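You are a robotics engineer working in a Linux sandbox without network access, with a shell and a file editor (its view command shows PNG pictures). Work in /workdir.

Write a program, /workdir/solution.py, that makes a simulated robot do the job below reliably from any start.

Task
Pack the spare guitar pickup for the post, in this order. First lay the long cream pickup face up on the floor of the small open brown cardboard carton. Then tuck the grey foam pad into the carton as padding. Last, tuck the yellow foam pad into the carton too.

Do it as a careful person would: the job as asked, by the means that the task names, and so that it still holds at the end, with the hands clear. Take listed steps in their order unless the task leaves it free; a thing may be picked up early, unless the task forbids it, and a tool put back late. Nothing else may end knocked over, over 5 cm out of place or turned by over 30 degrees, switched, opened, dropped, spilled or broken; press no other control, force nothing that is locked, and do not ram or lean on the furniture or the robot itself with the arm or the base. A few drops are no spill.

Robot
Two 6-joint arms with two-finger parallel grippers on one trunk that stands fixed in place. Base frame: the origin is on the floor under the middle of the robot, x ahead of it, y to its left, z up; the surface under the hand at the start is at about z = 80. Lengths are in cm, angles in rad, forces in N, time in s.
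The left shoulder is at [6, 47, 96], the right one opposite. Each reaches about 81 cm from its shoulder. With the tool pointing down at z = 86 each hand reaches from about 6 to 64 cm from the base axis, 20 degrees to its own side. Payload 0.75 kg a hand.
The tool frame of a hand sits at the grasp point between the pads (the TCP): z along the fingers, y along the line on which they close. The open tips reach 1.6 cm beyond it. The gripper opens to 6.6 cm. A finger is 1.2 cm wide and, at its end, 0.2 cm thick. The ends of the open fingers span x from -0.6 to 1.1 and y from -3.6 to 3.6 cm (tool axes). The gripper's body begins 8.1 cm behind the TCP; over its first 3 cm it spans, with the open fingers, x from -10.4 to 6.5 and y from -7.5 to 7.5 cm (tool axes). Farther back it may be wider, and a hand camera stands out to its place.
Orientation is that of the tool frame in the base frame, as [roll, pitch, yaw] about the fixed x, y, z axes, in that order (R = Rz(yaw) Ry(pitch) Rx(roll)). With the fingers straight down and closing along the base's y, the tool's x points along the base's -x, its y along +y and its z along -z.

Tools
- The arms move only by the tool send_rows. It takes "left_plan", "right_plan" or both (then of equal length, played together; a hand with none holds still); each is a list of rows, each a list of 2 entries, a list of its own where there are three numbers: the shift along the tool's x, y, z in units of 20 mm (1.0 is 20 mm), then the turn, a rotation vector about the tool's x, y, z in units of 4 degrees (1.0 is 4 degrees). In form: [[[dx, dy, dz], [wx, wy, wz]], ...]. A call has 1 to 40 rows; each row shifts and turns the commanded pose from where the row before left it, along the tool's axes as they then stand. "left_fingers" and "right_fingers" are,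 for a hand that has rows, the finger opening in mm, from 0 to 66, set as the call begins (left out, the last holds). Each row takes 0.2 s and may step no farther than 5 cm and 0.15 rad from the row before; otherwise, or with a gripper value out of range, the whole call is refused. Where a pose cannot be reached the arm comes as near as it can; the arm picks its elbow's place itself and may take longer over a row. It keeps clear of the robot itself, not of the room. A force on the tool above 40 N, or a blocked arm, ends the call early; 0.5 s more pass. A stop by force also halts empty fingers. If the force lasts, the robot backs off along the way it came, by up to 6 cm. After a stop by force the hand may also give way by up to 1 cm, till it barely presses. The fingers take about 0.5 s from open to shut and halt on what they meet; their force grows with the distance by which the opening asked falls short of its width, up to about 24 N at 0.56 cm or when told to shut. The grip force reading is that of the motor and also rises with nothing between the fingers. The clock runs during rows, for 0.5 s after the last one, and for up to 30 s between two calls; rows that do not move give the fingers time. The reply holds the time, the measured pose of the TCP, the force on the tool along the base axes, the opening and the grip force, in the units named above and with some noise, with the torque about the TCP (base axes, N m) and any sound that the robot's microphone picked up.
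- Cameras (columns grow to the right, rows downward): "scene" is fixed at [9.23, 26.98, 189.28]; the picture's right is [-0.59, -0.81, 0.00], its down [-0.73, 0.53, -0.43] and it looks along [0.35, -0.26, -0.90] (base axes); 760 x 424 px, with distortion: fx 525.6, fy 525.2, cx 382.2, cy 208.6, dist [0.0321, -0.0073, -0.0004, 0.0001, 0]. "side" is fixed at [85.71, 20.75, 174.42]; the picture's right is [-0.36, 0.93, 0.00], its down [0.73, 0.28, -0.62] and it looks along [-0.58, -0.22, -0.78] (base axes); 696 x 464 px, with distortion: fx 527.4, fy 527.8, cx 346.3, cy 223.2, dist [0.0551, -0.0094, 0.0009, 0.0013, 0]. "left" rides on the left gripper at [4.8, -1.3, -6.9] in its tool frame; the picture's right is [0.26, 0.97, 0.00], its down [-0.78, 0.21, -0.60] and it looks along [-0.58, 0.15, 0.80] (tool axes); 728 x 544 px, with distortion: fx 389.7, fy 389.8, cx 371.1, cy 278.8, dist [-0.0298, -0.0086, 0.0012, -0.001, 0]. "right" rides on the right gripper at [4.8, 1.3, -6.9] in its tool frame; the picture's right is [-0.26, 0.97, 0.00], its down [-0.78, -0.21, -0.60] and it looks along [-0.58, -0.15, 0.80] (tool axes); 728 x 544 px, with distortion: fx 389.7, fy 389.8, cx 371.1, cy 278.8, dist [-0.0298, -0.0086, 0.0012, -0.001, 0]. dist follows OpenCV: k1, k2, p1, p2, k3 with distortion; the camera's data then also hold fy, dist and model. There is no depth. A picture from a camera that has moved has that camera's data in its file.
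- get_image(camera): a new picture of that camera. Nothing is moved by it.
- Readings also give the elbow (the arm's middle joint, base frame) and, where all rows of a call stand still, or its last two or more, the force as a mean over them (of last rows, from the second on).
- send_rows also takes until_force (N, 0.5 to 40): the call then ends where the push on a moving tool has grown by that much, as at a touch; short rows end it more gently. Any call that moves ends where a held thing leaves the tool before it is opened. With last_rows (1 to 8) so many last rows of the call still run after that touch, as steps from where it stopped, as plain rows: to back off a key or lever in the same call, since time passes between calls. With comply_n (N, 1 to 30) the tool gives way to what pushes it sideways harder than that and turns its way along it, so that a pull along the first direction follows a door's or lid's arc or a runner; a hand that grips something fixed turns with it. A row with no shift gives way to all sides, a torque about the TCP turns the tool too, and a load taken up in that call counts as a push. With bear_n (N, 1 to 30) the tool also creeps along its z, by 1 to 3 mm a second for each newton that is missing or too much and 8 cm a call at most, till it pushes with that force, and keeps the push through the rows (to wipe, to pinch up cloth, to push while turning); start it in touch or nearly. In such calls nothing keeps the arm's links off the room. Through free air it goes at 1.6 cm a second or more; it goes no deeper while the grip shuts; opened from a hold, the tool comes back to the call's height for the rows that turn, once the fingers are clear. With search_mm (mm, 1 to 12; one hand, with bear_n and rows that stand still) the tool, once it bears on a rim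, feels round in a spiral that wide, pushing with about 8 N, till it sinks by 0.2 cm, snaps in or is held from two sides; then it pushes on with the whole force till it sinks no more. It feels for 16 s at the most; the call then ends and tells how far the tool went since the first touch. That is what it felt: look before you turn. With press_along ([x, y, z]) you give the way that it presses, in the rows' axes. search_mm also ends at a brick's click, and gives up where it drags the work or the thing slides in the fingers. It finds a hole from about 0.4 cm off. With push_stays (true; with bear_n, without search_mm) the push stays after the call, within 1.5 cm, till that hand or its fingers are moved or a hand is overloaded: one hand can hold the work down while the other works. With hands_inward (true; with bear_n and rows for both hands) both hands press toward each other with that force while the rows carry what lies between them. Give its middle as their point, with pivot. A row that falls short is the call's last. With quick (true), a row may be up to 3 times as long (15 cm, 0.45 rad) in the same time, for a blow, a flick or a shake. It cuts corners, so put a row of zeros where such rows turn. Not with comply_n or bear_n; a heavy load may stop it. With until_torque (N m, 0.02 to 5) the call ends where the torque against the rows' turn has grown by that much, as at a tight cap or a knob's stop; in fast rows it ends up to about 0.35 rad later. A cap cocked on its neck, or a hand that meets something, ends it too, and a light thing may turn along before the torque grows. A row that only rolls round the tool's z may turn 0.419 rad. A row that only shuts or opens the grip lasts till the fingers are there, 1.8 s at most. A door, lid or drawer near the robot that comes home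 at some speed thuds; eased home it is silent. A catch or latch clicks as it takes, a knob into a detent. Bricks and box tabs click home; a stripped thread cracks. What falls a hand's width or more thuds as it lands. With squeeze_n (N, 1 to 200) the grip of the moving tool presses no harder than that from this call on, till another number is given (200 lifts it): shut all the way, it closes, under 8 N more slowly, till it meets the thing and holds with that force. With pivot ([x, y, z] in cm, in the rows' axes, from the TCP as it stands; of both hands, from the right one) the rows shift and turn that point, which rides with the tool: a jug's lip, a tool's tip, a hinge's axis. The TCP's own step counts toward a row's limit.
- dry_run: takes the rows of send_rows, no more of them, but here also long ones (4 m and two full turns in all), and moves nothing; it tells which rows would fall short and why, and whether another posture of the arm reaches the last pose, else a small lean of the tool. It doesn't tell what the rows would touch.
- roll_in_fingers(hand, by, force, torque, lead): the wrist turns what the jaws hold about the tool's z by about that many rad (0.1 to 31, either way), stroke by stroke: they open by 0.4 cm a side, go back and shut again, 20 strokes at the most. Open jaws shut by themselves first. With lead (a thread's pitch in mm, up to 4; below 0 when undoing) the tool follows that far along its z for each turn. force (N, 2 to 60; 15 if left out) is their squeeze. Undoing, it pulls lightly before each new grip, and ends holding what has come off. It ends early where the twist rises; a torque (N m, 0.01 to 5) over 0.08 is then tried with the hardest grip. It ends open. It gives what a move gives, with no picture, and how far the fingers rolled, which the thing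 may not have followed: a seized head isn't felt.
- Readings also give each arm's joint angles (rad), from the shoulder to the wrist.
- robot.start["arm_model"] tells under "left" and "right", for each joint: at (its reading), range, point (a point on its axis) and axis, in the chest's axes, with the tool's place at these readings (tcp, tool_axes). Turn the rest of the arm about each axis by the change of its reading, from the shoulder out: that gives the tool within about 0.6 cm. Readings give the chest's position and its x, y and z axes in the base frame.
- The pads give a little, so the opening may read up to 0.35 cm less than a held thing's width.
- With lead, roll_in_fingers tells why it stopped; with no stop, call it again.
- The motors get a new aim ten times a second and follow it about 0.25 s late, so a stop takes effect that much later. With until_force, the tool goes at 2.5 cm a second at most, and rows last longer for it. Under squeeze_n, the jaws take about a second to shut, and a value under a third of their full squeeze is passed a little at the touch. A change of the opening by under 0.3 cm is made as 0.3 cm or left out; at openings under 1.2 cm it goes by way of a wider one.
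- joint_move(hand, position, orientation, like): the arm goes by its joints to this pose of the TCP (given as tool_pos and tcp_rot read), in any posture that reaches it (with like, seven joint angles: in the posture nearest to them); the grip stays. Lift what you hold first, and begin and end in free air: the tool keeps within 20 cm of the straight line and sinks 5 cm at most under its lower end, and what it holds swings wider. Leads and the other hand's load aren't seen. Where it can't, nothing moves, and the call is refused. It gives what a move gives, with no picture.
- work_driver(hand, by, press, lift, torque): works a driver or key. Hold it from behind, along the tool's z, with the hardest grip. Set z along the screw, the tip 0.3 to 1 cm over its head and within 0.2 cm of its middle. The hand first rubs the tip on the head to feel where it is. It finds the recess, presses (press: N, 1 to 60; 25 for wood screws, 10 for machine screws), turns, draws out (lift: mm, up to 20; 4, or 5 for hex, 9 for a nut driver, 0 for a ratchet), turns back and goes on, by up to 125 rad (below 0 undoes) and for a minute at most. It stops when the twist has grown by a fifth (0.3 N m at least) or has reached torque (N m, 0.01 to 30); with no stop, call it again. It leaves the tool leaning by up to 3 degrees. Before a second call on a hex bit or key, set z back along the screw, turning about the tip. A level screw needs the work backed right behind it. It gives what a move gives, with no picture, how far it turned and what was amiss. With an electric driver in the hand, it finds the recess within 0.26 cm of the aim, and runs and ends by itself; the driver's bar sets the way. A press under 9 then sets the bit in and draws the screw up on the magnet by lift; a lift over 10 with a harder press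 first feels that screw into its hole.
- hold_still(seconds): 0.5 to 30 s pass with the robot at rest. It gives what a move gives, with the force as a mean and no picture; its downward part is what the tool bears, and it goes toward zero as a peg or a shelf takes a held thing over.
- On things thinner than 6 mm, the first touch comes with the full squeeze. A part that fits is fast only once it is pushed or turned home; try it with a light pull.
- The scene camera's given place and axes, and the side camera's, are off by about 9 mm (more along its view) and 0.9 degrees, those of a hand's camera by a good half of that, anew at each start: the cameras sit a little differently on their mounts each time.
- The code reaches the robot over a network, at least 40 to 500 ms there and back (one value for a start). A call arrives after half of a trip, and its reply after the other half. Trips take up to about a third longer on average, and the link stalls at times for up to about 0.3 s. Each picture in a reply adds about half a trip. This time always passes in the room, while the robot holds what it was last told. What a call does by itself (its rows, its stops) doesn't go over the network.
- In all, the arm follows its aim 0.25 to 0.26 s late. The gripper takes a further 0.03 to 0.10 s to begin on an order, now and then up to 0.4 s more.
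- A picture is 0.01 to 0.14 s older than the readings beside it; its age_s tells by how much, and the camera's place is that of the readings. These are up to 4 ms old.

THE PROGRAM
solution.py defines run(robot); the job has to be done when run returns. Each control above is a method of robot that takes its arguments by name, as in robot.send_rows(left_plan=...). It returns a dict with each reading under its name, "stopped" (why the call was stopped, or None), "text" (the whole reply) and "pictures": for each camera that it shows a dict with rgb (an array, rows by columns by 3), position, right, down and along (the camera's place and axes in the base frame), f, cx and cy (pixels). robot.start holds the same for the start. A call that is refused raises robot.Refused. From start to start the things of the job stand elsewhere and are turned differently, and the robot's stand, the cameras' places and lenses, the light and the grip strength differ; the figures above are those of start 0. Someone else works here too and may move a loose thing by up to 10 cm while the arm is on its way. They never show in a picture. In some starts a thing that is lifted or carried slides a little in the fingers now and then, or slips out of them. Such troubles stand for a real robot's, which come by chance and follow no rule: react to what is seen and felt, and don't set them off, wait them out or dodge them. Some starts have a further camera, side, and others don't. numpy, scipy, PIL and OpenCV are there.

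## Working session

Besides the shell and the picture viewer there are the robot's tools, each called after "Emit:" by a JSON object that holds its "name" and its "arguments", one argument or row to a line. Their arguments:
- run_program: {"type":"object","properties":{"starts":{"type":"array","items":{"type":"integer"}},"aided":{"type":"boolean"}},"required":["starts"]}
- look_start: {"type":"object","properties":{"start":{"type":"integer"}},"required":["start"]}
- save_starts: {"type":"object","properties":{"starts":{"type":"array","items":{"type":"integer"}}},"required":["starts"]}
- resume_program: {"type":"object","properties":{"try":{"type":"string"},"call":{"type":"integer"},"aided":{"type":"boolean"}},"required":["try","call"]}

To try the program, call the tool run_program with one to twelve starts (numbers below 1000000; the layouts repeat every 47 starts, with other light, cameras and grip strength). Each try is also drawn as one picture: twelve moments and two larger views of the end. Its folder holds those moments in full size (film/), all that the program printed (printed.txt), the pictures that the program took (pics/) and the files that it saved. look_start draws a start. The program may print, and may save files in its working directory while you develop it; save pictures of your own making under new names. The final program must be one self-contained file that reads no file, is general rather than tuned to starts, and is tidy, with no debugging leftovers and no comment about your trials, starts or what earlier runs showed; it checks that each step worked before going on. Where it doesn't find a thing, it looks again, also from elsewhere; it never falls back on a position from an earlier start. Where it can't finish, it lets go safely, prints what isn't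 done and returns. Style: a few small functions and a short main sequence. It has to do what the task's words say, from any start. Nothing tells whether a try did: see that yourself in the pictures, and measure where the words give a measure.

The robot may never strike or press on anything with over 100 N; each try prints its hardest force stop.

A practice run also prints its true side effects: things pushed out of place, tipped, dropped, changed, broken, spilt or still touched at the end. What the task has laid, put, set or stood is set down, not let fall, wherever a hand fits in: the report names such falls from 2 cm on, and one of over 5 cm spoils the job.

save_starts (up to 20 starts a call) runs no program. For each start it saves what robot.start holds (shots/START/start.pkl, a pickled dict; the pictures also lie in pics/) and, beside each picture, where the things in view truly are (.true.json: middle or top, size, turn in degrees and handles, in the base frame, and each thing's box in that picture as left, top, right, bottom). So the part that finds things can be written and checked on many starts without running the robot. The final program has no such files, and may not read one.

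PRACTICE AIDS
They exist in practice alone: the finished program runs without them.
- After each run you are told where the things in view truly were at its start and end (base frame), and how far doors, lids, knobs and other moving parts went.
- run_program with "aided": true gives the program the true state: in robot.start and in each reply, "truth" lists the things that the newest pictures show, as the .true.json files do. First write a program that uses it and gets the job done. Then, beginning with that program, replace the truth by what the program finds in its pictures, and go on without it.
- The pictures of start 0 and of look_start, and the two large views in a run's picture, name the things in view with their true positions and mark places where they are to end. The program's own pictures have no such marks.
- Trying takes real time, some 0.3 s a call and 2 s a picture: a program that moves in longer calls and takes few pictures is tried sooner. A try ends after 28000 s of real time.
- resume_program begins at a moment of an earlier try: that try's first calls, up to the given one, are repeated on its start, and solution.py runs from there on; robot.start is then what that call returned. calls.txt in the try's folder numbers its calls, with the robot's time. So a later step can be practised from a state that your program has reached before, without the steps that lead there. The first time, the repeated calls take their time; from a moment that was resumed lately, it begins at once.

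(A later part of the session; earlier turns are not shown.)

```bash
cd /workdir/dev; cat job.py
```

```text
# ---------------------------------------------------------------- the job

FLOOR, RIM, INSIDE = 0.4, 3.6, 6.6  # the carton's floor and rim over the bench, and its inner width
FLARE = 0.39  # the angle at which a finger's back widens from its tip

# tips: their height over the thing's foot; open, shut: openings round it and on it; roll: lean toward the pickup's side;
# entry, slot: where it passes the rim and where it ends, along the carton and across toward the pickup's side;
# release: where, across and up, upright fingers have room to let go of a pad.
Way = namedtuple("Way", "tips open shut roll entry slot release", defaults=[0.0, None, None, None])
WAYS = {PICKUP: Way(0.5, 3.4, 1.5, 0.0, (-0.5, 0.2), (-1.1, 2.25)),
        GREY: Way(1.7, 5.5, 3.0, 0.0, (-1.7, -0.5), (-2.3, -0.9), (-0.3, 2.6)),
        YELLOW: Way(1.8, 6.6, 3.6, 0.25, (3.0, -0.5), (3.2, -1.0), (-0.55, 3.15)),
        ON_SIDE: Way(0.7, 3.2, 1.2),
        FACE_DOWN: Way(0.65, 3.4, 1.5)}
ORDER = (PICKUP, GREY, YELLOW)
TUCKS = ((2.7, -0.5), (2.3, -0.3), (2.0, -0.4), (2.9, -0.5), (2.4, 0.1))  # where the yellow pad is pressed, in turn


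class Job:
    """The two arms, where things were last seen, and the steps of the packing."""

    def __init__(self, robot):
        self.robot = robot
        self.arms = [Arm(robot, side) for side in ("left", "right")]
        self.packer, self.side = self.arms[0], 1  # the arm that fills the carton; the pickup's side of it, along its y
        self.where, self.last = {}, {}  # where each thing is taken to be, and where it was last seen from near
        self.form = {shape: shape for shape in (CARTON, *ORDER)}  # which way up each thing lies
        self.resting = {}  # where things were seen to lie, in the carton's frame
        self.mistaken = []  # (thing, place) where a near look did not find it
        self.handled, self.fallen, self.packed = set(), set(), set()

    # ------------------------------------------------------------ looking

    def overview(self):
        """Pictures of the fixed cameras with both arms out of the way."""
        for arm in self.arms:
            arm.park()
        cameras = [name for name in ("scene", "side") if name in self.robot.start["pictures"]]
        return [View(self.robot.get_image(camera=name)["pictures"][name]) for name in cameras]

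    def lookout(self, place):
        """A picture of the bench around a place, from high above."""
        arm = self.arms[int(place[1] < 0)]
        arm.go(flat([*place, BENCH], arm.bearing(pose([*place, 0]))), [-7, 0, 20], (0, 0))
        view = arm.look()
        arm.park()
        return view

    def lookouts(self, shapes):
        """Pictures of the bench, set by set, from ever new places."""
        yield self.overview() + [self.lookout(self.last[shape][:2, 3]) for shape in shapes if shape in self.last]
        for y in (20, 40, 4):
            yield [self.lookout((40, y)), self.lookout((40, -y))]

    def forms(self, shape):
        """The ways in which a thing may lie."""
        return (PICKUP, ON_SIDE, FACE_DOWN) if shape is PICKUP and shape in self.handled else (shape,)

    def credit(self, shape, T):
        """What speaks for a place (the thing was near it) and against it (it was far off, ruled out or taken)."""
        near = min(1, (20 - apart(T, self.last[shape])) / 8) if shape in self.last else 0
        ruled_out = sum(other is shape and apart(T, place) < 4 for other, place in self.mistaken)
        taken = any(apart(T, place) < 4 for other, place in self.where.items() if other is not shape)
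        return 0.3 * (near - ruled_out - taken)

    def search(self, shapes):
        """Finds roughly where things lie."""
        for views in self.lookouts(shapes):
            found = [(score, shape, T) for shape in shapes for form in self.forms(shape)[::2] for view in views
                     for score, T in candidates(view, form) if score > 0.3]
            while found:
                score, shape, T = max(found, key=lambda one: one[0] + self.credit(*one[1:]))
                if score + self.credit(shape, T) > 0.5:
                    self.where[shape] = aligned(T, self.last.get(shape, T))
                found = [one for one in found if one[1] is not shape]
            shapes = [shape for shape in shapes if shape not in self.where]
            if not shapes:
                return
        raise Trouble(f"the {shapes[0].name} is nowhere to be seen")

    def approach(self, arm, shape, tips, lean, slack, **options):
        """Takes the fingertips to a point by a thing, again and again until a look finds the thing unmoved."""
        wide = tips[2] > 8
        for _ in range(5):
            frame = self.where[shape]
            if tips[2] < 6 and length(carry(frame, tips) - carry(arm.at, TIP)) > 5:
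                arm.rise(7)
            arm.go(frame, tips, lean, **options)
            view = self.look(arm)
            if shape is PICKUP and shape in self.handled and GREY in self.where:
                cover(view, GREY, self.where[GREY], 1.0)
            steady = not wide or shape is CARTON and (arm.held or GREY in self.handled and arm.levelled)
            tipped = self.form[shape] is not shape
            bounds = dict(need=0.55 if tipped or shape is CARTON else 0.65, tint=0 if steady else 0.3,
                          lean=0.015 if steady and not tipped else 0.06)
            fit = recognise(view, self.forms(shape) if wide else [self.form[shape]], frame, **bounds)
            if fit is None:
                if wide and not arm.held:
                    self.mistaken.append((shape, self.where.pop(shape)))
                raise Trouble(f"the {shape.name} is not where it was")
            clear = shape is CARTON and not steady and fit.seen > 0.7 and min(fit.ends, fit.sides) > 0.85
            T = self.where[shape] = self.last[shape] = aligned(arm.level(view, fit.pose) if clear else fit.pose, frame)
            self.form[shape] = fit.shape
            if apart(frame, T) < slack and abs(yaw_of(inv(frame) @ T)) < 0.2:
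                return view
        raise Trouble(f"the {shape.name} does not lie still")

    def look(self, arm):
        """A picture from a hand, with what it holds checked and blanked out."""
        view, shape = arm.look(), arm.held
        if shape:
            if not arm.gripping:
                raise Trouble(f"the {shape.name} is not in the fingers")
            note_hold(arm, view)
            fit = fit_shape(view, shape, arm.at @ arm.in_hand, (30, 20, 12, 7, 4), lean=0.15, lift=1.0, shift=1.0)
            if self.form[shape] is PICKUP and min(fit.ends, fit.sides) > 0.8:
                arm.in_hand[:3, 3] = (inv(arm.at) @ fit.pose)[:3, 3] * [1, 0, 1]
            cover(view, shape, arm.at @ arm.in_hand, 1.4 if shape is PICKUP else 0.4)
        return view

    # ------------------------------------------------------------ planning

    def use(self, arm):
        """Gets the other arm out of the way."""
        for other in self.arms:
            if other is not arm:
                other.park()

    def slot(self, place, height):
        """A point in the carton's frame, from a place along it and across toward the pickup's side."""
        return np.array([place[0], self.side * place[1], height])

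    def plan(self):
        """Chooses the packing arm and, while the carton is empty, which way round it is filled."""
        options = []
        for arm in self.arms:
            for yaw in (0,) if self.packed else (0, np.pi):
                frame = self.where[CARTON] @ flat([0, 0, 0], yaw)
                cost = np.mean([arm.lean(frame, [u, 0, 7])[0] for u in (-2, 3)])
                cost += 0.02 * sum(min(arm.best_grip(self.where[s], 0)[0], 10) for s in ORDER if s in self.where)
                options.append((cost if arm is self.packer and not yaw else 1.1 * cost + 0.1, arm, frame))
        _, self.packer, self.where[CARTON] = min(options, key=lambda option: option[0])
        if not self.packed:
            self.side = 1 if carry(inv(self.where[CARTON]), self.packer.chain.shoulder)[1] > 0 else -1

    def lean_for(self, shape, pitch=0.0, roll=0.0):
        """The lean with which the packing hand reaches a thing's place in the carton."""
        return self.packer.lean(self.where[CARTON], self.slot(WAYS[shape].entry, 7), (pitch, self.side * roll))[1]

    def survey(self, shape):
        """Looks into the carton with the packing arm's empty hand."""
        if CARTON not in self.where:
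            self.search([CARTON])
        for _ in range(3):
            self.plan()
            arm, frame = self.packer, self.where[CARTON]
            self.use(arm)
            lean = self.lean_for(shape)
            view = self.approach(arm, CARTON, vantage(lean), lean, 1.2, opening=WIDE)
            self.plan()
            if self.packer is arm and abs(yaw_of(inv(frame) @ self.where[CARTON])) < 1.5:
                return view
        raise Trouble("no arm gets a good look at the carton")

    def room(self):
        """For every place on the map, how much bare bench there is around it."""
        bare = np.zeros(MAP.shape[:2])
        for view in self.overview():
            _, T = candidates(view, CARTON)[0]
            if apart(T, self.where[CARTON]) < 5:
                view.place[:2, 3] += self.where[CARTON][:2, 3] - T[:2, 3]
            plain = cv2.medianBlur(from_above(view, likeness(view, PLAIN), 0), 5) > 0.5
            bare += np.where(plain, 1, -2) * (from_above(view, np.ones(view.hidden.shape), 0) > 0.5)
        return cv2.distanceTransform((bare > 0).astype(np.uint8), cv2.DIST_L2, 5) * CELL

    def spot(self, arm, lean, pitch, room):
        """A bare place where one arm can set a thing down and the packing arm takes it easily."""
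        options = []
        for place, free in zip(MAP[::6, ::6].reshape(-1, 2), room[::6, ::6].ravel()):
            if free > 3.5 and 25 < place[0] < 50 and apart(flat([*place, 0], 0), pose(arm.chain.shoulder)) < 64:
                for turned in (-0.6, 0, 0.6, np.pi - 0.6, np.pi, np.pi + 0.6):
                    T = flat([*place, BENCH], self.packer.bearing(pose([*place, 0])) + turned)
                    cost = 4 * arm.lean(T, UP * 7, lean)[0] + self.packer.best_grip(T, pitch)[0]
                    options.append((cost + 0.6 * max(7 - free, 0) ** 2 + 0.01 * apart(T, arm.at), T))
        if not options:
            raise Trouble("there is no bare place on the bench")
        return min(options, key=lambda option: option[0])[1]

    # ------------------------------------------------------------ handling

    def wall(self, T):
        """Where, along a thing's y, the carton's nearest wall stands beside it, and whether the thing is in the carton."""
        walls = carry(inv(T) @ self.where[CARTON], outline(CARTON)[0])
        inside = (abs(carry(inv(self.where[CARTON]), T[:3, 3])[:2]) < [CARTON.length / 2, CARTON.width / 2]).all()
        return min(walls[abs(walls[:, 0]) < 1.5, 1], key=abs, default=NEVER), inside

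    def drag(self, arm, lean, way):
        """Slides the pickup sideways with the shut fingertips on its top."""
        top = self.form[PICKUP].height
        for y, height in ((0, top + 1.5), (0, top + 0.5), (0, top - 0.45), (way, top - 0.45)):
            arm.go(self.where[PICKUP], [0, y, height], lean, opening=0, touching=height < top)
        arm.rise(7)
        arm.fingers(WIDE)
        self.where[PICKUP] = self.where[PICKUP] @ pose([0, 0.7 * way, 0])

    def line_up(self, arm, shape, pitch):
        """Brings the open fingers to just over a thing, with room beside it; returns the last view and the lean."""
        for drags_left in (2, 1, 0):
            way = WAYS[self.form[shape]]
            _, lean, self.where[shape] = arm.best_grip(self.where[shape], pitch)
            high, low = (UP * way.tips + backward(lean) * (height - way.tips) for height in (7, 4.3))
            self.approach(arm, shape, high, lean, 0.9)
            view = self.approach(arm, shape, low, lean, 0.6, opening=way.open)
            wall, inside = self.wall(self.where[shape])
            lacking = (1.7 if inside else way.open / 2 + 1.3) - abs(wall)
            if lacking < 0 or shape is not PICKUP or not drags_left:
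                return view, lean
            self.drag(arm, lean, -np.sign(wall) * (lacking + 1.0))

    def lift(self, arm, shape, foot, lean):
        """Shuts the fingers on a thing whose foot is at a point of the tool frame, and lifts it clear."""
        arm.held, arm.in_hand = shape, pose(foot * [1, 0, 1], hand(np.eye(4), [0, 0, 0], (lean[0], 0))[:3, :3].T)
        arm.taken = self.where[shape], lean
        self.handled.add(shape)
        arm.fingers(WAYS[self.form[shape]].shut)
        note_hold(arm, arm.look())
        arm.rise(WAYS[shape].tips + 5.5)
        self.look(arm)

    def pick_up(self, arm, shape, pitch):
        """Takes a thing that lies upright; returns the pitch of the grip."""
        tips, lean = UP * WAYS[shape].tips, self.line_up(arm, shape, pitch)[1]
        arm.go(self.where[shape], tips, lean, within=0.45)
        fit = recognise(arm.look(), [shape], self.where[shape], need=0.4, tint=0, radius=0, lean=0.015)
        if fit is None or length(carry(inv(fit.pose) @ arm.at, TIP) - tips) > 0.85:
            raise Trouble(f"the {shape.name} is not between the fingers")
        self.lift(arm, shape, (inv(arm.at) @ fit.pose)[:3, 3], lean)
        return lean[0]

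    def carrying(self, arm, point, lean):
        """Where the fingertips are when the held thing's foot is at a point."""
        return point + hand(np.eye(4), [0, 0, 0], lean)[:3, :3] @ (TIP - arm.in_hand[:3, 3])

    def set_down(self, arm, T, lean):
        """Sets the held thing on the bench and draws the fingers off it, toward the side to which they lean."""
        shape = arm.held
        for height in (5.5, 1.2, -0.1):
            arm.go(T, self.carrying(arm, UP * height, lean), lean, touching=height < 1)
        arm.held, self.where[shape] = None, T
        arm.fingers(WAYS[shape].open)
        note_pic(arm)
        if abs(lean[1]) > 0.5:
            arm.go(T, [0, 2.2 * np.sign(lean[1]), 2.0], lean, touching=True)
        arm.rise(8)

    def pinch(self, arm, lean):
        """Takes the pickup with the hand leaning as asked or, in the carton, away from the nearer wall."""
        frame, way = self.where[PICKUP], WAYS[self.form[PICKUP]]
        wall, inside = self.wall(frame)
        frame[2, 3], opening, aside = BENCH, way.open, 0.0
        if inside:
            frame[2, 3], opening = BENCH + FLOOR / 2, 2.8
            aside = -np.sign(wall) * np.clip(0.12 * (CARTON.width / 2 - abs(wall)), 0, 0.25)
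            lean = (lean[0], 1.2 * aside)
        lean = arm.lean(frame, UP * 7, lean)[1]
        for height in (3.9, 3.1, 2.1):
            arm.go(frame, [0, aside, height], lean, opening=opening)
        if carry(inv(frame) @ arm.at, TIP)[2] > 2.7:
            raise Trouble("a finger is blocked on its way down to the pickup")
        arm.go(frame, [0, aside, way.tips], lean, touching=True)
        self.lift(arm, PICKUP, TIP + (way.tips + 0.2) * UP, lean)
        return lean[0]

    def roll_over(self, arm, pitch, room):
        """Gives the tipped pickup a quarter turn toward its base: takes it leaning one way, sets it down leaning the other."""
        view, lean = self.line_up(arm, PICKUP, 0)
        frame, form = self.where[PICKUP], self.form[PICKUP]
        side = base_side(view, frame) if form is ON_SIDE else -np.sign(carry(inv(frame), arm.chain.shoulder)[1])
        lean = (self.pinch(arm, (lean[0], -0.44 * side)), 0.7 * side)
        self.set_down(arm, self.spot(arm, lean, pitch, room), lean)
        self.form[PICKUP] = PICKUP

    def fetch(self, shape):
        """Gets a thing into the packing hand, by way of another place on the bench if it lies badly for that hand."""
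        pitch, limit = self.lean_for(shape)[0], 2.0
        for _ in range(9):
            if shape not in self.where:
                self.search([shape])
            costs = {arm: arm.best_grip(self.where[shape], pitch if arm is self.packer else 0)[0] for arm in self.arms}
            direct = costs[self.packer] < limit and self.form[shape] is shape
            arm = self.packer if direct else min(costs, key=costs.get)
            room = None if direct else self.room()
            self.use(arm)
            _, lean, self.where[shape] = arm.best_grip(self.where[shape], pitch if direct else 0)
            self.approach(arm, shape, vantage(lean), lean, 2.0, opening=WIDE)
            if direct:
                if self.form[shape] is shape and arm.best_grip(self.where[shape], pitch)[0] < limit + 2:
                    return self.pick_up(arm, shape, pitch)
            elif self.form[shape] is not shape:
                self.roll_over(arm, pitch, room)
            else:
                lean, limit = (self.pick_up(arm, shape, 0), 0), 30.0
                self.set_down(arm, self.spot(arm, lean, pitch, room), lean)
        raise Trouble(f"the {shape.name} cannot be brought within reach")

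    def hover(self, arm, place, lean):
        """Brings the held thing to just over a place in the carton; False if the carton is not under it."""
        for height, beyond, slack in ((RIM + 2.2, 0.9 * (arm.held is YELLOW), 1.3), (RIM + 0.9, 0, 0.6)):
            frame, foot = self.where[CARTON], self.slot((place[0] + beyond, place[1]), height)
            arm.go(frame, self.carrying(arm, foot, lean), lean, within=height - RIM - 0.3)
            view = self.look(arm)
            fit = fit_shape(view, CARTON, frame, (28, 20, 12, 7, 4), lean=0.02, lift=0.3, shift=0.4)
            note_fit("hover", CARTON, fit)
            if fit.sides < 0.6 or apart(fit.pose, frame) > slack:
                return False
            self.where[CARTON] = aligned(fit.pose, frame)
            if arm.held is YELLOW:
                self.sight_on(view, GREY)
        return True

    def sight_on(self, view, shape):
        """Corrects the carton's place along its length by the end of a thing in it, for when its own ends are hidden."""
        frame, resting = self.where[CARTON], self.resting[shape]
        fit = fit_shape(view, shape, frame @ resting, (40, 28, 20, 12, 7, 4), lean=0.02, lift=0.15, shift=0.8)
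        note_fit("sight", shape, fit._replace(pose=inv(frame @ resting) @ fit.pose))
        if min(fit.ends, fit.sides) > 0.7:
            self.where[CARTON] = frame @ pose([(inv(frame) @ fit.pose - resting)[0, 3], 0, 0])

    def put_in(self, shape, pitch):
        """Lowers the held thing into the carton and lets go of it."""
        arm, (roll, entry, slot, release) = self.packer, WAYS[shape][-4:]
        lean = self.lean_for(shape, pitch, roll)
        if shape is PICKUP:
            entry = (entry[0], entry[1] - 3.2 * np.tan(self.side * lean[1]))
            slot = (slot[0], entry[1] + 0.3)
        if not self.hover(arm, entry, lean):
            self.approach(arm, CARTON, vantage(lean, 9 * np.sign(arm.mount[1, 3]), 12), lean, 1.2)
            if not self.hover(arm, entry, lean):
                raise Trouble("the carton has shifted")
        frame = self.where[CARTON]
        arm.go(frame, self.carrying(arm, self.slot(entry, RIM - 0.9), lean), lean)
        arm.go(frame, self.carrying(arm, self.slot(slot, 2.25), lean), lean, touching=shape is not PICKUP)
        tips = self.carrying(arm, self.slot(slot, FLOOR + 0.05), lean)
        if release:
            tips[2] = release[1] + 1.5 * abs(lean[1])
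        arm.go(frame, tips, lean, touching=True)
        note_pic(arm)
        if release:
            tips[1] = self.side * release[0] - lean[1]
        self.let_go(arm, frame, tips, lean)
        del self.where[shape]
        self.packed.add(shape)
        self.fallen.discard(shape)

    def let_go(self, arm, frame, tips, lean):
        """Opens the fingers and eases them before they rise: pressing on both walls, they would take the carton along."""
        width, arm.held = arm.held.width, None
        for _ in range(4):
            arm.go(frame, tips, lean, opening=width + 0.95, touching=True)
            note_pic(arm)
            free = arm.opening > width + 0.6
            arm.fingers(arm.opening - 0.35)
            tips = tips + backward(lean) * (6 - tips[2] if free else 0.6)
            arm.go(frame, tips, lean, touching=True)
            note_pic(arm)
            if free:
                return
        raise Trouble("the fingers are caught in the carton")

    # ------------------------------------------------------------ in the carton

    def lying(self, view, shape):
        """A thing's fit in the carton's frame, or None if it is not in there as it should be."""
        frame = self.where[CARTON]
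        guess = frame @ pose(self.slot(WAYS[shape].slot, FLOOR))
        bounds = dict(radius=3, lean=0.2, shift=0.7) if shape is YELLOW else dict(radius=8, lean=0.1)
        fit = recognise(view, [form._replace(solid=False) for form in self.forms(shape)], guess, need=0.4, lift=0.8, **bounds)
        note_lying(shape, fit, fit and inv(frame) @ fit.pose)
        if fit is None or fit.shape.name != shape.name:
            return None
        T = inv(frame) @ fit.pose
        fallen = shape is PICKUP and (tilt_of(T) > 0.35 or abs(T[2, 3] - FLOOR) > 1.3)
        return None if fallen or abs(T[0, 3]) > 4.5 or abs(T[1, 3]) > 2.8 else fit._replace(pose=T)

    def settled(self, view, shape, fit, slack):
        """Whether the pickup lies by its wall, or a pad level and under the rim."""
        if shape is PICKUP:
            return self.side * fit.pose[1, 3] > WAYS[shape].slot[1] - 0.3
        top = carry(fit.pose, outline(shape)[0] + UP * shape.height)[:, 2].max()
        level = abs(fit.pose[2, 1]) < 0.12 and (shape is GREY or even(view, shape, self.where[CARTON] @ fit.pose))
        return top < RIM + slack and level and fit.ends > 0.75

    def lay_again(self, T):
        """Takes the pickup up where it fell into the carton and lays it down properly."""
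        self.where[PICKUP], self.form[PICKUP] = self.where[CARTON] @ aligned(T, np.eye(4)), PICKUP
        lean = self.line_up(self.packer, PICKUP, self.lean_for(PICKUP)[0])[1]
        self.put_in(PICKUP, self.pinch(self.packer, lean))

    def spread(self, T):
        """Slides the pickup against its wall by opening the fingers between it and the wall opposite."""
        arm, frame, lean = self.packer, self.where[CARTON], self.lean_for(PICKUP)
        roll = self.side * lean[1]
        height, drop = 1.0 + abs(np.sin(roll)), 1.5 * np.sin(roll)
        behind = 0.2 + (RIM - height - drop) * max(np.tan(FLARE - roll), 0) / np.cos(lean[0])
        ahead = 0.2 + (FLOOR + PICKUP.height - height + drop) * np.tan(FLARE + roll) / np.cos(lean[0])
        low, high = behind - INSIDE / 2, WAYS[PICKUP].slot[1] - PICKUP.width / 2 - ahead
        start = (T[0, 3] + 0.7 + np.tan(lean[0]), min(self.side * T[1, 3] - PICKUP.width / 2 - ahead - 0.4, (low + high) / 2))
        arm.go(frame, self.slot(start, 4.5), lean, opening=0)
        arm.go(frame, self.slot(start, height), lean, within=0.6)
        arm.go(frame, self.slot((start[0], (low + high) / 2), height), lean, touching=True)
        arm.fingers((high - low) / np.cos(roll) + 0.15)
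        note_pic(arm)
        arm.fingers(1.4)
        arm.rise(7)

    def press(self, shape, fit, count):
        """Tucks a pad down with both fingertips level, by the end of the pickup and toward its higher side."""
        place = self.slot(TUCKS[count] if shape is YELLOW else WAYS[shape].slot, 0)
        if fit and (count or shape is GREY):
            place[1] = np.clip(place[1] + 3 * fit.pose[2, 1], -1.2, 1.2)
        arm, frame = self.packer, self.where[CARTON] @ pose(place)
        if arm.lean(frame, UP * 6.5)[1][1]:
            frame = flat(frame[:3, 3], arm.bearing(frame))
        lean = arm.lean(frame, UP * 6.5)[1]
        for height in (6.5, 4.5, 1.5):
            arm.go(frame, UP * height, lean, opening=2.4, touching=height < 2)
        note_pic(arm)
        arm.rise(7)

    # ------------------------------------------------------------ the steps

    def recover(self):
        """Sets down what a hand still holds, notes where a lost thing fell and lifts the hands."""
        for arm in self.arms:
            if arm.held and arm.gripping:
                arm.rise(8)
                self.set_down(arm, *arm.taken)
            elif arm.held:
                self.where[arm.held] = self.last[arm.held] = flat([*arm.at[:2, 3], BENCH], yaw_of(arm.at @ arm.in_hand))
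                self.fallen.add(arm.held)
                arm.held = None
            if not arm.parked:
                arm.rise(8)

    def attempt(self, step, tries):
        """Repeats a step until it reports that it is done, tidying up after each trouble."""
        troubled = False
        for _ in range(tries):
            try:
                if troubled:
                    self.recover()
                troubled = False
                if step():
                    return True
            except Trouble as trouble:
                print("Trying again:", trouble)
                troubled = True
        return False

    def advance(self, shape, looks):
        """Looks into the carton and does what a thing still needs; True once it is seen to lie in its place."""
        view, count = self.survey(shape), len(looks)
        fit = self.lying(view, shape) if shape in self.handled else None
        askew = shape is not PICKUP and shape in self.packed and (count < 2 or any(looks[-2:]))
        if fit is None and not askew:
            self.put_in(shape, self.fetch(shape))
            looks.clear()
            return False
        self.packed.add(shape)
        self.resting[shape] = fit and fit.pose
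        dropped = shape is PICKUP and shape in self.fallen and count < 3
        if fit and not dropped and self.settled(view, shape, fit, 0.3 * np.clip(count, 1, 3)):
            return True
        if fit and count >= len(TUCKS):
            print(f"The {shape.name} is in the carton, but will not settle any further.")
            return True
        looks.append(fit)
        if dropped:
            self.lay_again(fit.pose)
        elif shape is PICKUP:
            self.spread(fit.pose)
        else:
            self.press(shape, fit, count % len(TUCKS))
        return False

    def pack(self, shape):
        looks = []
        return self.attempt(lambda: self.advance(shape, looks), 14)

    def withdraw(self):
        """Leaves both hands empty and clear of the bench."""
        self.recover()
        for arm in self.arms:
            arm.park()
        return True


def run(robot):
    job = Job(robot)
    job.attempt(lambda: job.search([CARTON, *ORDER]), 1)
    for number, shape in enumerate(ORDER):
        if not job.pack(shape):
            print("Not done, still to go into the carton:", ", ".join(left.name for left in ORDER[number:]))
            break
    job.attempt(job.withdraw, 3)
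```

```bash
cd /workdir/runs/035_start85; ls; ls pics | head; sed -n 1,22p log.txt | cut -c1-600; cat /workdir/dev/kin.py; cat /workdir/dev/dbg.py
```

```text
calls.txt
film
film.png
log.pkl
log.txt
moves.pkl
pics
printed.txt
solution.py
000_left.json
000_left.png
000_right.json
000_right.png
000_scene.json
000_scene.png
000_side.json
000_side.png
004_scene.json
004_scene.png
#0 t0 == search 
#1 t2    l to [ 24.    50.01 100.  ] err [-0.09  0.06  0.18] rot 1.0 tilt 0 F [10.  0.  6.] o 6.6 0.1
#2 t4 TEXT clock: 3.8
left_tool_pos: [24.15, 49.93, 101.77]
left_tcp_rot: [3.14, 0.019, 2.695]
left_ft_force: [2.0, 1.2, 1.3]
left_ft_torque: [-0.16, 0.24, 0.0]
left_opening: 6.6
left_gripper_force: 0.1
left_joint angles: [-0.171, -0.593, 0.0, 2.246, 0.009, 1.473, -0.62]
left_elbow: [-5.71, 45.0, 124.19]
right_tool_pos: [29.25, -1.18, 106.37]
right_tcp_rot: [-3.1, -0.023, -3.126]
right_ft_force: [13.5, 24.7,
#2 t4    r to [ 23.98 -49.99 100.  ] err [ 4.89 48.74  4.78] rot 25.0 tilt 0 F [14. 25. 16.] o 6.6 0.1
#2 t4 >> Trying again: the right arm stopped: stopped in row 3 (right hand): the force on the tool passed its limit at 40 N (the readings are from after the stop); the commanded pose is now the measured one
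#2 t4 == survey pickup
#2 t4 == search 
#3 t5    r to [ 23.98 -49.99 100.  ] err [ 4.85 48.75  4.76] rot 25.0 tilt 0 F [13. 24. 18.] o 6.6 0.0
#5 t5    where {'carton': array([34.5 , 20.25])}
#6 t9    l to [32.19 21.21 91.  ] err [ 0.14  0.37 -0.01] rot 0.5 tilt 0 F [-10.  10.  -2.] o 6.6 0.1
#7 t9    fit rec carton [32.19 18.87 80.37] yaw -19 tilt 6.1 e1.00 s1.00 seen0.64 col0.98


# ---------------------------------------------------------------- arms

DOWN = np.diag([-1.0, 1.0, -1.0])  # the tool's axes with the fingers straight down
JOINTS = [0, 1, 3, 4, 5, 6]  # the six of the seven readings that belong to moving joints


class Chain:
    """Forward and inverse kinematics of one arm."""

    def __init__(self, start, side):
        model = start["arm_model"][side]
        chest = pose(start["chest position"], np.array(start["chest axes"]).T)
        self.at, self.range, points, axes = (np.array(model[k])[JOINTS] for k in ("at", "range", "point", "axis"))
        self.points, self.axes = carry(chest, points), axes @ chest[:3, :3].T
        self.axes /= np.linalg.norm(self.axes, axis=1)[:, None]
        self.tool = chest @ pose(model["tcp"], Rotation.from_matrix(np.array(model["tool_axes"]).T).as_matrix())
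        self.shoulder = self.points[1]

    def forward(self, q):
        T, points, axes = np.eye(4), [], []
        for point, axis, R in zip(self.points, self.axes, turn(self.axes * (q - self.at)[:, None])):
            points.append(carry(T, point))
            axes.append(T[:3, :3] @ axis)
            T = T @ pose(point - R @ point, R)
        T = T @ self.tool
        return T, np.c_[np.cross(axes, T[:3, 3] - points), axes].T

    def inverse(self, goal, q):
        for _ in range(40):
            T, J = self.forward(q)
            miss = np.r_[goal[:3, 3] - T[:3, 3], turn_of(goal[:3, :3] @ T[:3, :3].T)]
            if length(miss * [1, 1, 1, 20, 20, 20]) < 0.002:
                break
            step = np.linalg.solve(J.T @ J + 1e-3 * np.eye(6), J.T @ miss)
            q = q + step / max(1.0, abs(step).max() / 0.3)
        return q


import pickle as _pk
np.set_printoptions(precision=2, suppress=True, linewidth=200)
LOG=[]; MOVES=[]; TRUTH={}; LINES=[]; SPY=[None]
NM={CARTON.name:'open screw carton',PICKUP.name:'cream spare pickup',GREY.name:'grey foam cleaning pad',YELLOW.name:'yellow foam wax applicator'}
_print=print
def say(*a): LINES.append('#%d t%.0f '%(SPY[0].n,SPY[0].clock)+' '.join(str(x) for x in a))
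def print(*a): say('>>',*a); _print('#%d'%SPY[0].n,*a)
def tpose(shape):
    t=TRUTH[NM[shape.name]]
    if 'corners' in t:
        c=np.array(t['corners']); a=c[1]-c[0]+c[2]-c[3]; b=c[2]-c[1]+c[3]-c[0]
        if (length(a)<length(b))!=(shape.name==YELLOW.name): a=b
        y=np.arctan2(a[1],a[0])
    else: y=np.radians(t['yaw'])
    return flat([*t['centre'][:2],80],y)
def truth_line(job):
    if NM[CARTON.name] not in TRUTH: return ''
    C=aligned(tpose(CARTON),job.where.get(CARTON,job.last.get(CARTON,np.eye(4)))); o='TRUTH carton %s %.0f z%.1f'%(C[:2,3],np.degrees(yaw_of(C)),TRUTH[NM[CARTON.name]]['centre'][2])
    for sh in (PICKUP,GREY,YELLOW):
        if NM[sh.name] not in TRUTH: continue
        t=TRUTH[NM[sh.name]]; r=inv(C)@aligned(tpose(sh),C)
        if length(r[:2,3])<11: o+=' | %s %s z%.1f yaw%.0f top%s %s'%(sh.name[:4],r[:2,3]*[1,job.side],t['centre'][2],np.degrees(yaw_of(r)),t.get('top_z') or t['foot_top_z'][1],t.get('tilt',''))
    return o
class Spy:
    def __init__(s,robot):
        s.r=robot; s.start=dict(robot.start); s.Refused=robot.Refused; s.clock=0; s.n=0; s.pic=0; s.note(robot.start); SPY[0]=s
        if NOSIDE: s.start['pictures']={k:v for k,v in s.start['pictures'].items() if k!='side'}
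    def note(s,r):
        s.clock=r.get('clock',s.clock); s.last=r if 'clock' in r else s.last
        for t in r.get('truth',[]): TRUTH[t['name']]=t
        return r
    def __getattr__(s,k):
        def f(**kw):
            s.n+=1; r=s.note(getattr(s.r,k)(**kw))
            if r.get('stopped'): say('TEXT',r['text'][:400])
            return r
        return f
NOSIDE=False
_move=Arm.move
def _m(self,goal,*a,**kw):
    try: _move(self,goal,*a,**kw)
    finally:
        L=self.robot.last
        say('  ',self.side[0],'to',carry(goal,TIP),'err',carry(self.at,TIP)-carry(goal,TIP),'rot %.1f'%np.degrees(length(turn_of(inv(goal)@self.at))),'tilt %.0f'%np.degrees(np.arccos(min(1,-goal[2,2]))),'F',np.round(L[self.side+'_ft_force']),'o',self.opening,L[self.side+'_gripper_force'])
Arm.move=_m
_look=Arm.look
def _l(self):
    v=_look(self); v.n=self.robot.n
    LOG.append(dict(n=v.n,side=self.side,at=self.at,mount=self.mount,opening=self.opening,held=self.held and self.held.name,in_hand=self.in_hand,truth=dict(TRUTH),where={k.name:T for k,T in JOB[0].where.items()},jside=JOB[0].side,tags=[]))
    return v
Arm.look=_l
def fs(fit): return 'None' if fit is None else '%s yaw %.0f tilt %.1f e%.2f s%.2f seen%.2f'%(fit.pose[:3,3],np.degrees(yaw_of(fit.pose)),np.degrees(tilt_of(fit.pose)),fit.ends,fit.sides,fit.seen)
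def note_fit(tag,shape,fit): say('   fit',tag,shape.name,fs(fit)); LOG[-1]['tags'].append((tag,shape.name,fit and tuple(fit)[1:]))
_rec=recognise
def recognise(view,shapes,guess,**kw):
    fit=_rec(view,shapes,guess,**kw); shape=fit.shape if fit else shapes[0]; note_fit('rec',shape,fit); LOG[-1].setdefault('calls',[]).append(([s.name for s in shapes],shape.solid,guess,kw,view.place,fit and tuple(fit)[1:]))
    if fit: LINES[-1]+=' col%.2f'%coloured(view,shape,fit.pose)
    return fit
def note_hold(arm,view):
    T=arm.at@arm.in_hand; fit=fit_shape(view,arm.held,T,(30,20,12,7,4),lean=.15,lift=1.,shift=1.); d=inv(T)@fit.pose
    say('   hold',arm.held.name,d[:3,3],np.degrees(turn_of(d)).round(),'e%.2f s%.2f col%.2f'%(fit.ends,fit.sides,coloured(view,arm.held,T)),'in_hand',arm.in_hand[:3,3],'true',carry(inv(arm.at),TRUTH[NM[arm.held.name]]['centre']) if TRUTH else '',TRUTH.get(NM[arm.held.name],{}).get('tilt',''))
def note_pic(arm): arm.look(); say('   pic o',arm.opening,truth_line(JOB[0]),'' if JOB[0].packed else [TRUTH.get(NM['pickup'],{}).get(k) for k in ('centre','tilt')])
def note_lying(shape,fit,T):
    LOG[-1]['tags'].append(('lying',shape.name,T))
    say('   lying',shape.name,None if T is None else (T[:3,3]*[1,JOB[0].side,1],np.degrees(T[2,:2]*[1,JOB[0].side]).round()),'droop',np.degrees(JOB[0].packer.droop),truth_line(JOB[0]))
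JOB=[None]; _init=Job.__init__
def _i(self,robot): JOB[0]=self; _init(self,robot)
Job.__init__=_i
def _wrap(name):
    f=getattr(Job,name)
    def g(self,*a,**k):
        say('==',name,*[getattr(x,'name',getattr(x,'side','')) if not isinstance(x,np.ndarray) else '' for x in a]); r=f(self,*a,**k)
        if name=='search': say('   where',{k.name:T[:2,3] for k,T in self.where.items()})
        if name=='spot': say('   spot',r[:2,3],np.degrees(yaw_of(r)))
        return r
    setattr(Job,name,g)
for _n in ('search','survey','fetch','pick_up','set_down','spot','put_in','hover','let_go','spread','press','recover','roll_over','pinch','lay_again','drag'): _wrap(_n)
_run=run
def run(robot):
    try: _run(Spy(robot))
    finally:
        _print('end t%.0f'%SPY[0].clock,JOB[0].packer.side,truth_line(JOB[0]))
        open('log.txt','w').write('\n'.join(LINES)); _pk.dump(LOG,open('log.pkl','wb')); _pk.dump(MOVES,open('moves.pkl','wb'))
```

Emit:
{"name": "look_start", "arguments": {
  "start": 85
}}

```text
clock: 0.0
left_tool_pos: [28.97, 30.25, 112.0]
left_tcp_rot: [3.135, -0.007, 3.14]
left_ft_force: [0.4, -0.4, 1.1]
left_ft_torque: [0.0, 0.05, -0.03]
left_opening: 6.6
left_gripper_force: 0.0
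left_joint angles: [0.63, -0.225, 0.0, 1.614, 0.0, 1.763, 0.628]
left_elbow: [5.29, 47.51, 126.59]
right_tool_pos: [29.02, -0.19, 106.28]
right_tcp_rot: [-3.128, -0.007, -3.14]
right_ft_force: [-0.1, 0.2, -1.1]
right_ft_torque: [-0.33, 0.2, -0.01]
right_opening: 6.6
right_gripper_force: 0.0
right_joint angles: [1.114, 0.855, 0.0, 0.19, 0.0, 2.112, 1.112]
right_elbow: [17.7, -23.2, 111.21]
chest position: [-0.01, 0.01, 96.0]
chest axes: [[1.0, -0.0002, 0.0], [0.0002, 1.0, 0.0], [0.0, 0.0, 1.0]]
pictures: runs/036_start85/pics/000_scene.png, runs/036_start85/pics/000_right.png, runs/036_start85/pics/000_left.png, runs/036_start85/pics/000_side.png
```

View /workdir/runs/036_start85/pics/000_scene.png

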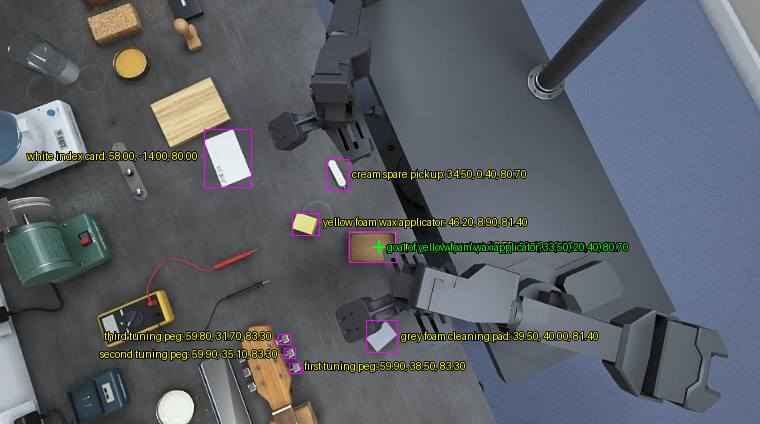

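View /workdir/runs/035_start85/film.png

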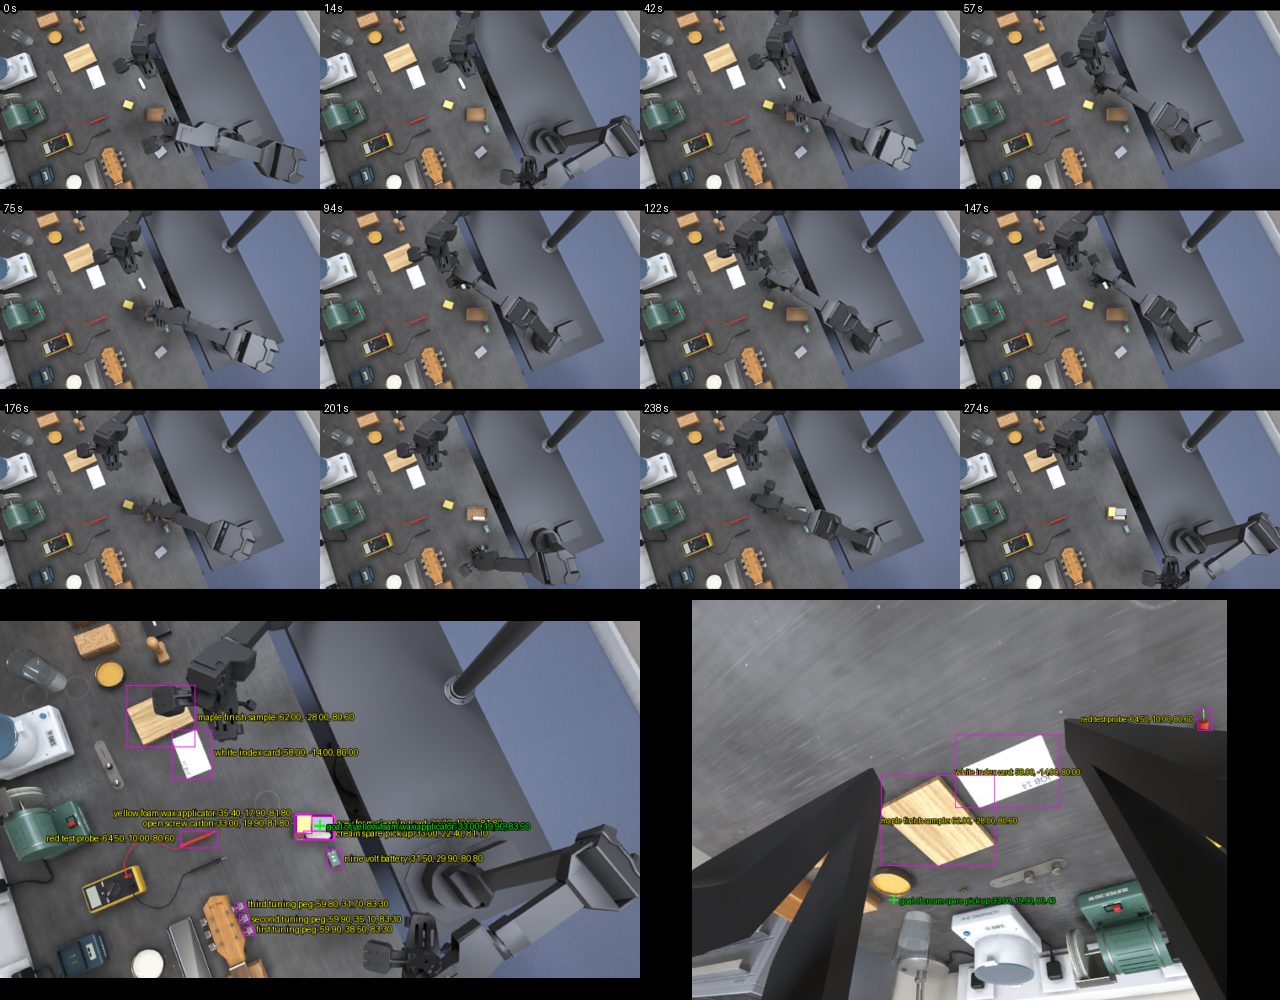

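```bash
cd /workdir; sed -n 120,260p runs/035_start85/log.txt | grep -v '^left_\|^right_\|^clock' | cut -c1-220; ls shots | wc -l; ls shots | tr '\n' ' '
```

```text
#49 t60 == fetch pickup
#50 t63    l to [33.68  2.66 91.81] err [-1.16  4.61  0.58] rot 16.1 tilt 0 F [-5. 28. -6.] o 6.6 0.0
#51 t63    fit rec pickup [33.94  0.36 80.98] yaw -82 tilt 0.8 e1.00 s1.00 seen1.00 col0.76
#51 t63 == pick_up left pickup 
#52 t64 TEXT clock: 64.5
#52 t64    l to [33.94  0.36 87.98] err [-0.77  5.75  2.79] rot 14.6 tilt 0 F [  9. -12.  -2.] o 6.6 0.0
#52 t64 >> Trying again: the left arm stopped: stopped in row 4 (left hand): the arm was blocked; the commanded pose is now the measured one
#52 t64 == recover
#53 t66    l to [33.18  6.11 90.77] err [0.01 0.01 0.02] rot 0.2 tilt 1 F [  9. -12.  -3.] o 6.6 0.1
#53 t66 == survey pickup
#54 t68    l to [30.56 20.86 91.47] err [ 0.8  -0.81  1.13] rot 6.2 tilt 0 F [ 11. -12.   1.] o 6.6 0.1
#55 t68    fit rec carton [32.93 20.09 80.52] yaw -18 tilt 0.2 e1.00 s1.00 seen0.82 col0.99
#55 t68 == fetch pickup
#56 t71 TEXT clock: 71.3
left hand out of reach, approached as far as the arm can: row 11 (row 11: the arm would meet the other 
#56 t71    l to [33.61  2.84 91.98] err [ 0.23  5.56 -0.29] rot 19.1 tilt 0 F [ 13. -17.   1.] o 6.6 0.1
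#56 t71 >> Trying again: the left arm stopped: stopped in row 11 (left hand): the force on the tool passed its limit at 40 N (the readings are from after the stop) (hand on the other arm); the commanded pose is now the m
#56 t71 == recover
#57 t72    l to [33.84  8.4  91.69] err [-0.01  0.02  0.02] rot 0.1 tilt 2 F [ 12. -16.   0.] o 6.6 0.0
#57 t72 == survey pickup
#58 t75    l to [30.59 20.9  91.52] err [ 0.75 -0.91  1.17] rot 6.1 tilt 0 F [ 11. -10.   2.] o 6.6 0.1
#59 t75    fit rec carton [32.9  20.01 80.5 ] yaw -19 tilt 0.3 e1.00 s1.00 seen0.82 col1.00
#59 t75 == fetch pickup
#60 t78 TEXT clock: 78.2
left hand out of reach, approached as far as the arm can: row 11 (row 11: the arm would meet the other a
#60 t78    l to [33.61  2.84 91.98] err [0.32 5.55 0.42] rot 20.9 tilt 0 F [ 12. -13.   3.] o 6.6 0.0
#60 t78 >> Trying again: the left arm stopped: stopped in row 11 (left hand): the force on the tool passed its limit at 40 N (the readings are from after the stop) (hand on the other arm); the commanded pose is now the m
#60 t78 == recover
#61 t79    l to [33.92  8.39 92.4 ] err [-0.14 -0.04 -0.08] rot 0.1 tilt 2 F [ 11. -13.   3.] o 6.6 0.0
#61 t79 == survey pickup
#62 t82    l to [30.56 20.85 91.51] err [ 0.55 -0.97  0.85] rot 5.8 tilt 0 F [ 11. -11.   2.] o 6.6 0.0
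#63 t82    fit rec carton [32.97 20.19 80.53] yaw -18 tilt 0.3 e1.00 s1.00 seen0.84 col1.00
#63 t82 == fetch pickup
#64 t85    l to [33.61  2.84 91.98] err [-2.73 -1.35 -0.4 ] rot 7.1 tilt 0 F [-13.  20.  -6.] o 6.6 0.1
#65 t85    fit rec pickup [33.75  0.3  80.6 ] yaw -83 tilt 0.7 e1.00 s1.00 seen1.00 col0.77
#65 t85 == pick_up left pickup 
#66 t86    l to [33.75  0.3  87.6 ] err [-2.81  0.97  3.69] rot 6.0 tilt 0 F [-12.  20.  -2.] o 6.6 0.2
#67 t86    fit rec pickup [33.76  0.33 80.56] yaw -83 tilt 0.3 e1.00 s1.00 seen1.00 col0.78
#68 t88    l to [30.94  1.26 91.3 ] err [ 0.05 -0.05 -0.02] rot 0.1 tilt 2 F [-11.  19.  -3.] o 6.6 0.1
#69 t90    l to [33.76  0.33 84.86] err [-1.75  3.49  2.13] rot 5.7 tilt 0 F [ 4. -5.  6.] o 3.41 0.0
#70 t90    fit rec pickup [34.03  0.25 80.57] yaw -82 tilt 0.4 e1.00 s1.00 seen1.00 col0.93
#71 t92    l to [34.03  0.25 81.07] err [-6.29 -0.15  4.  ] rot 8.4 tilt 0 F [ 1. -3.  5.] o 3.41 0.0
#72 t94    l to [34.03  0.25 82.57] err [-0.96  1.99  3.57] rot 4.3 tilt 0 F [-13.  17.  -0.] o 3.41 0.1
#73 t95    l to [34.03  0.25 81.07] err [-1.03  1.68  4.05] rot 3.5 tilt 0 F [ 2. -5.  6.] o 3.41 0.0
#74 t97    l to [34.03  0.25 82.57] err [-1.25  1.92  3.1 ] rot 3.7 tilt 0 F [-10.  16.  -3.] o 3.41 0.1
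#75 t98    l to [34.03  0.25 81.07] err [-1.11  1.71  4.01] rot 3.1 tilt 0 F [ 1. -5.  4.] o 3.41 0.0
#76 t98    fit rec pickup [34.1   0.27 80.64] yaw -82 tilt 0.2 e1.00 s1.00 seen1.00 col0.87
#76 t98 >> Trying again: the pickup is not between the fingers
#76 t98 == recover
#77 t101    l to [32.93  1.96 88.  ] err [-1.18  2.32  3.57] rot 5.5 tilt 1 F [-2.  1. -9.] o 3.41 0.2
#77 t101 == survey pickup
#78 t104    l to [30.55 20.96 91.53] err [ 2.78 -0.19  3.56] rot 2.0 tilt 0 F [ 13. -11.   2.] o 6.6 0.1
#79 t104    fit rec carton [32.76 19.81 80.51] yaw -19 tilt 0.7 e1.00 s1.00 seen0.70 col0.99
#79 t104 == fetch pickup
#80 t107 TEXT clock: 107.3
#80 t107    l to [33.69  2.72 91.57] err [3.09 5.66 0.93] rot 8.7 tilt 0 F [ 16. -14.   3.] o 6.6 0.1
#80 t107 >> Trying again: the left arm stopped: stopped in row 13 (left hand): the force on the tool passed its limit at 40 N (the readings are from after the stop) (hand on the other arm); the commanded pose is now the 
#80 t107 == recover
#81 t108    l to [36.78  8.39 92.5 ] err [-0.22 -0.14 -0.1 ] rot 0.2 tilt 3 F [ 15. -18.   3.] o 6.6 0.1
#81 t108 == survey pickup
#82 t111    l to [30.4  20.64 91.51] err [ 2.87 -1.77  1.02] rot 8.2 tilt 0 F [ 11. -12.   0.] o 6.6 0.1
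#83 t111    fit rec carton [32.91 20.08 80.61] yaw -18 tilt 0.3 e1.00 s1.00 seen0.69 col1.00
#83 t111 == fetch pickup
#84 t115 TEXT clock: 114.8
#84 t115    l to [33.69  2.72 91.57] err [ 5.93  2.72 -0.16] rot 9.1 tilt 0 F [ 14. -15.   2.] o 6.6 0.1
#84 t115 >> Trying again: the left arm stopped: stopped in row 13 (left hand): the force on the tool passed its limit at 40 N (the readings are from after the stop) (hand on the other arm); the commanded pose is now the 
#84 t115 == recover
#85 t116    l to [39.62  5.44 91.41] err [-0.11  0.09 -0.22] rot 0.3 tilt 4 F [ 12. -12.   0.] o 6.6 0.0
#85 t116 == survey pickup
#86 t119    l to [30.54 20.87 91.61] err [ 2.8  -1.7   0.78] rot 7.9 tilt 0 F [ 11. -12.   1.] o 6.6 0.1
#87 t119    fit rec carton [32.87 20.07 80.6 ] yaw -19 tilt 0.3 e1.00 s1.00 seen0.68 col0.95
#87 t119 == fetch pickup
#88 t122    l to [33.69  2.72 91.57] err [ 2.72 -0.36 -1.04] rot 3.3 tilt 0 F [-14.  19.  -3.] o 6.6 0.1
#89 t122    fit rec pickup [34.05  0.13 80.72] yaw -83 tilt 0.9 e1.00 s1.00 seen1.00 col0.76
#89 t122 == pick_up left pickup 
#90 t124    l to [34.05  0.13 87.72] err [ 2.72 -0.12 -1.15] rot 6.5 tilt 0 F [-13.  20.  -1.] o 6.6 0.0
#91 t124    fit rec pickup [34.06  0.15 80.69] yaw -83 tilt 0.0 e1.00 s1.00 seen0.82 col0.76
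#92 t126    l to [34.06  0.15 84.99] err [ 1.18 -2.61  1.36] rot 7.0 tilt 0 F [ 5. -6.  4.] o 3.41 0.0
#93 t126    fit rec pickup [34.05  0.25 80.67] yaw -83 tilt 0.0 e1.00 s1.00 seen0.57 col0.75
#94 t128    l to [34.05  0.25 81.17] err [1.3  0.12 0.9 ] rot 2.6 tilt 0 F [  4. -10.  12.] o 3.41 0.1
#95 t130    l to [34.05  0.25 82.67] err [ 0.22  0.39 -0.63] rot 0.8 tilt 0 F [ 10. -13.   4.] o 3.35 0.0
#96 t131    l to [34.05  0.25 81.17] err [0.24 0.14 0.83] rot 0.8 tilt 0 F [ 7. -6. 22.] o 3.38 0.1
#97 t133    l to [34.05  0.25 82.67] err [-0.44 -0.43  0.06] rot 0.6 tilt 0 F [-8. 15. -4.] o 3.41 0.0
#98 t135    l to [34.05  0.25 81.17] err [-0.14 -0.39  0.82] rot 0.8 tilt 0 F [  5. -12.  28.] o 3.53 2.0
#99 t135    fit rec pickup None
#99 t135 >> Trying again: the pickup is not between the fingers
#99 t135 == recover
#100 t138    l to [33.9  -0.15 88.  ] err [ 0.48  0.47 -1.21] rot 1.4 tilt 1 F [ 5. -8. -5.] o 3.41 0.0
#100 t138 == survey pickup
#101 t141    l to [30.5  20.87 91.6 ] err [-0.08  0.31  0.19] rot 1.2 tilt 0 F [ 11. -12.   1.] o 6.6 0.1
#102 t141    fit rec carton [32.95 20.12 80.45] yaw -18 tilt 0.2 e1.00 s1.00 seen1.00 col0.99
#102 t141 == fetch pickup
35
0 1 10 11 12 13 14 15 16 17 18 19 2 20 21 22 23 24 25 26 27 28 29 3 30 31 32 33 38 4 5 6 7 8 9 
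```

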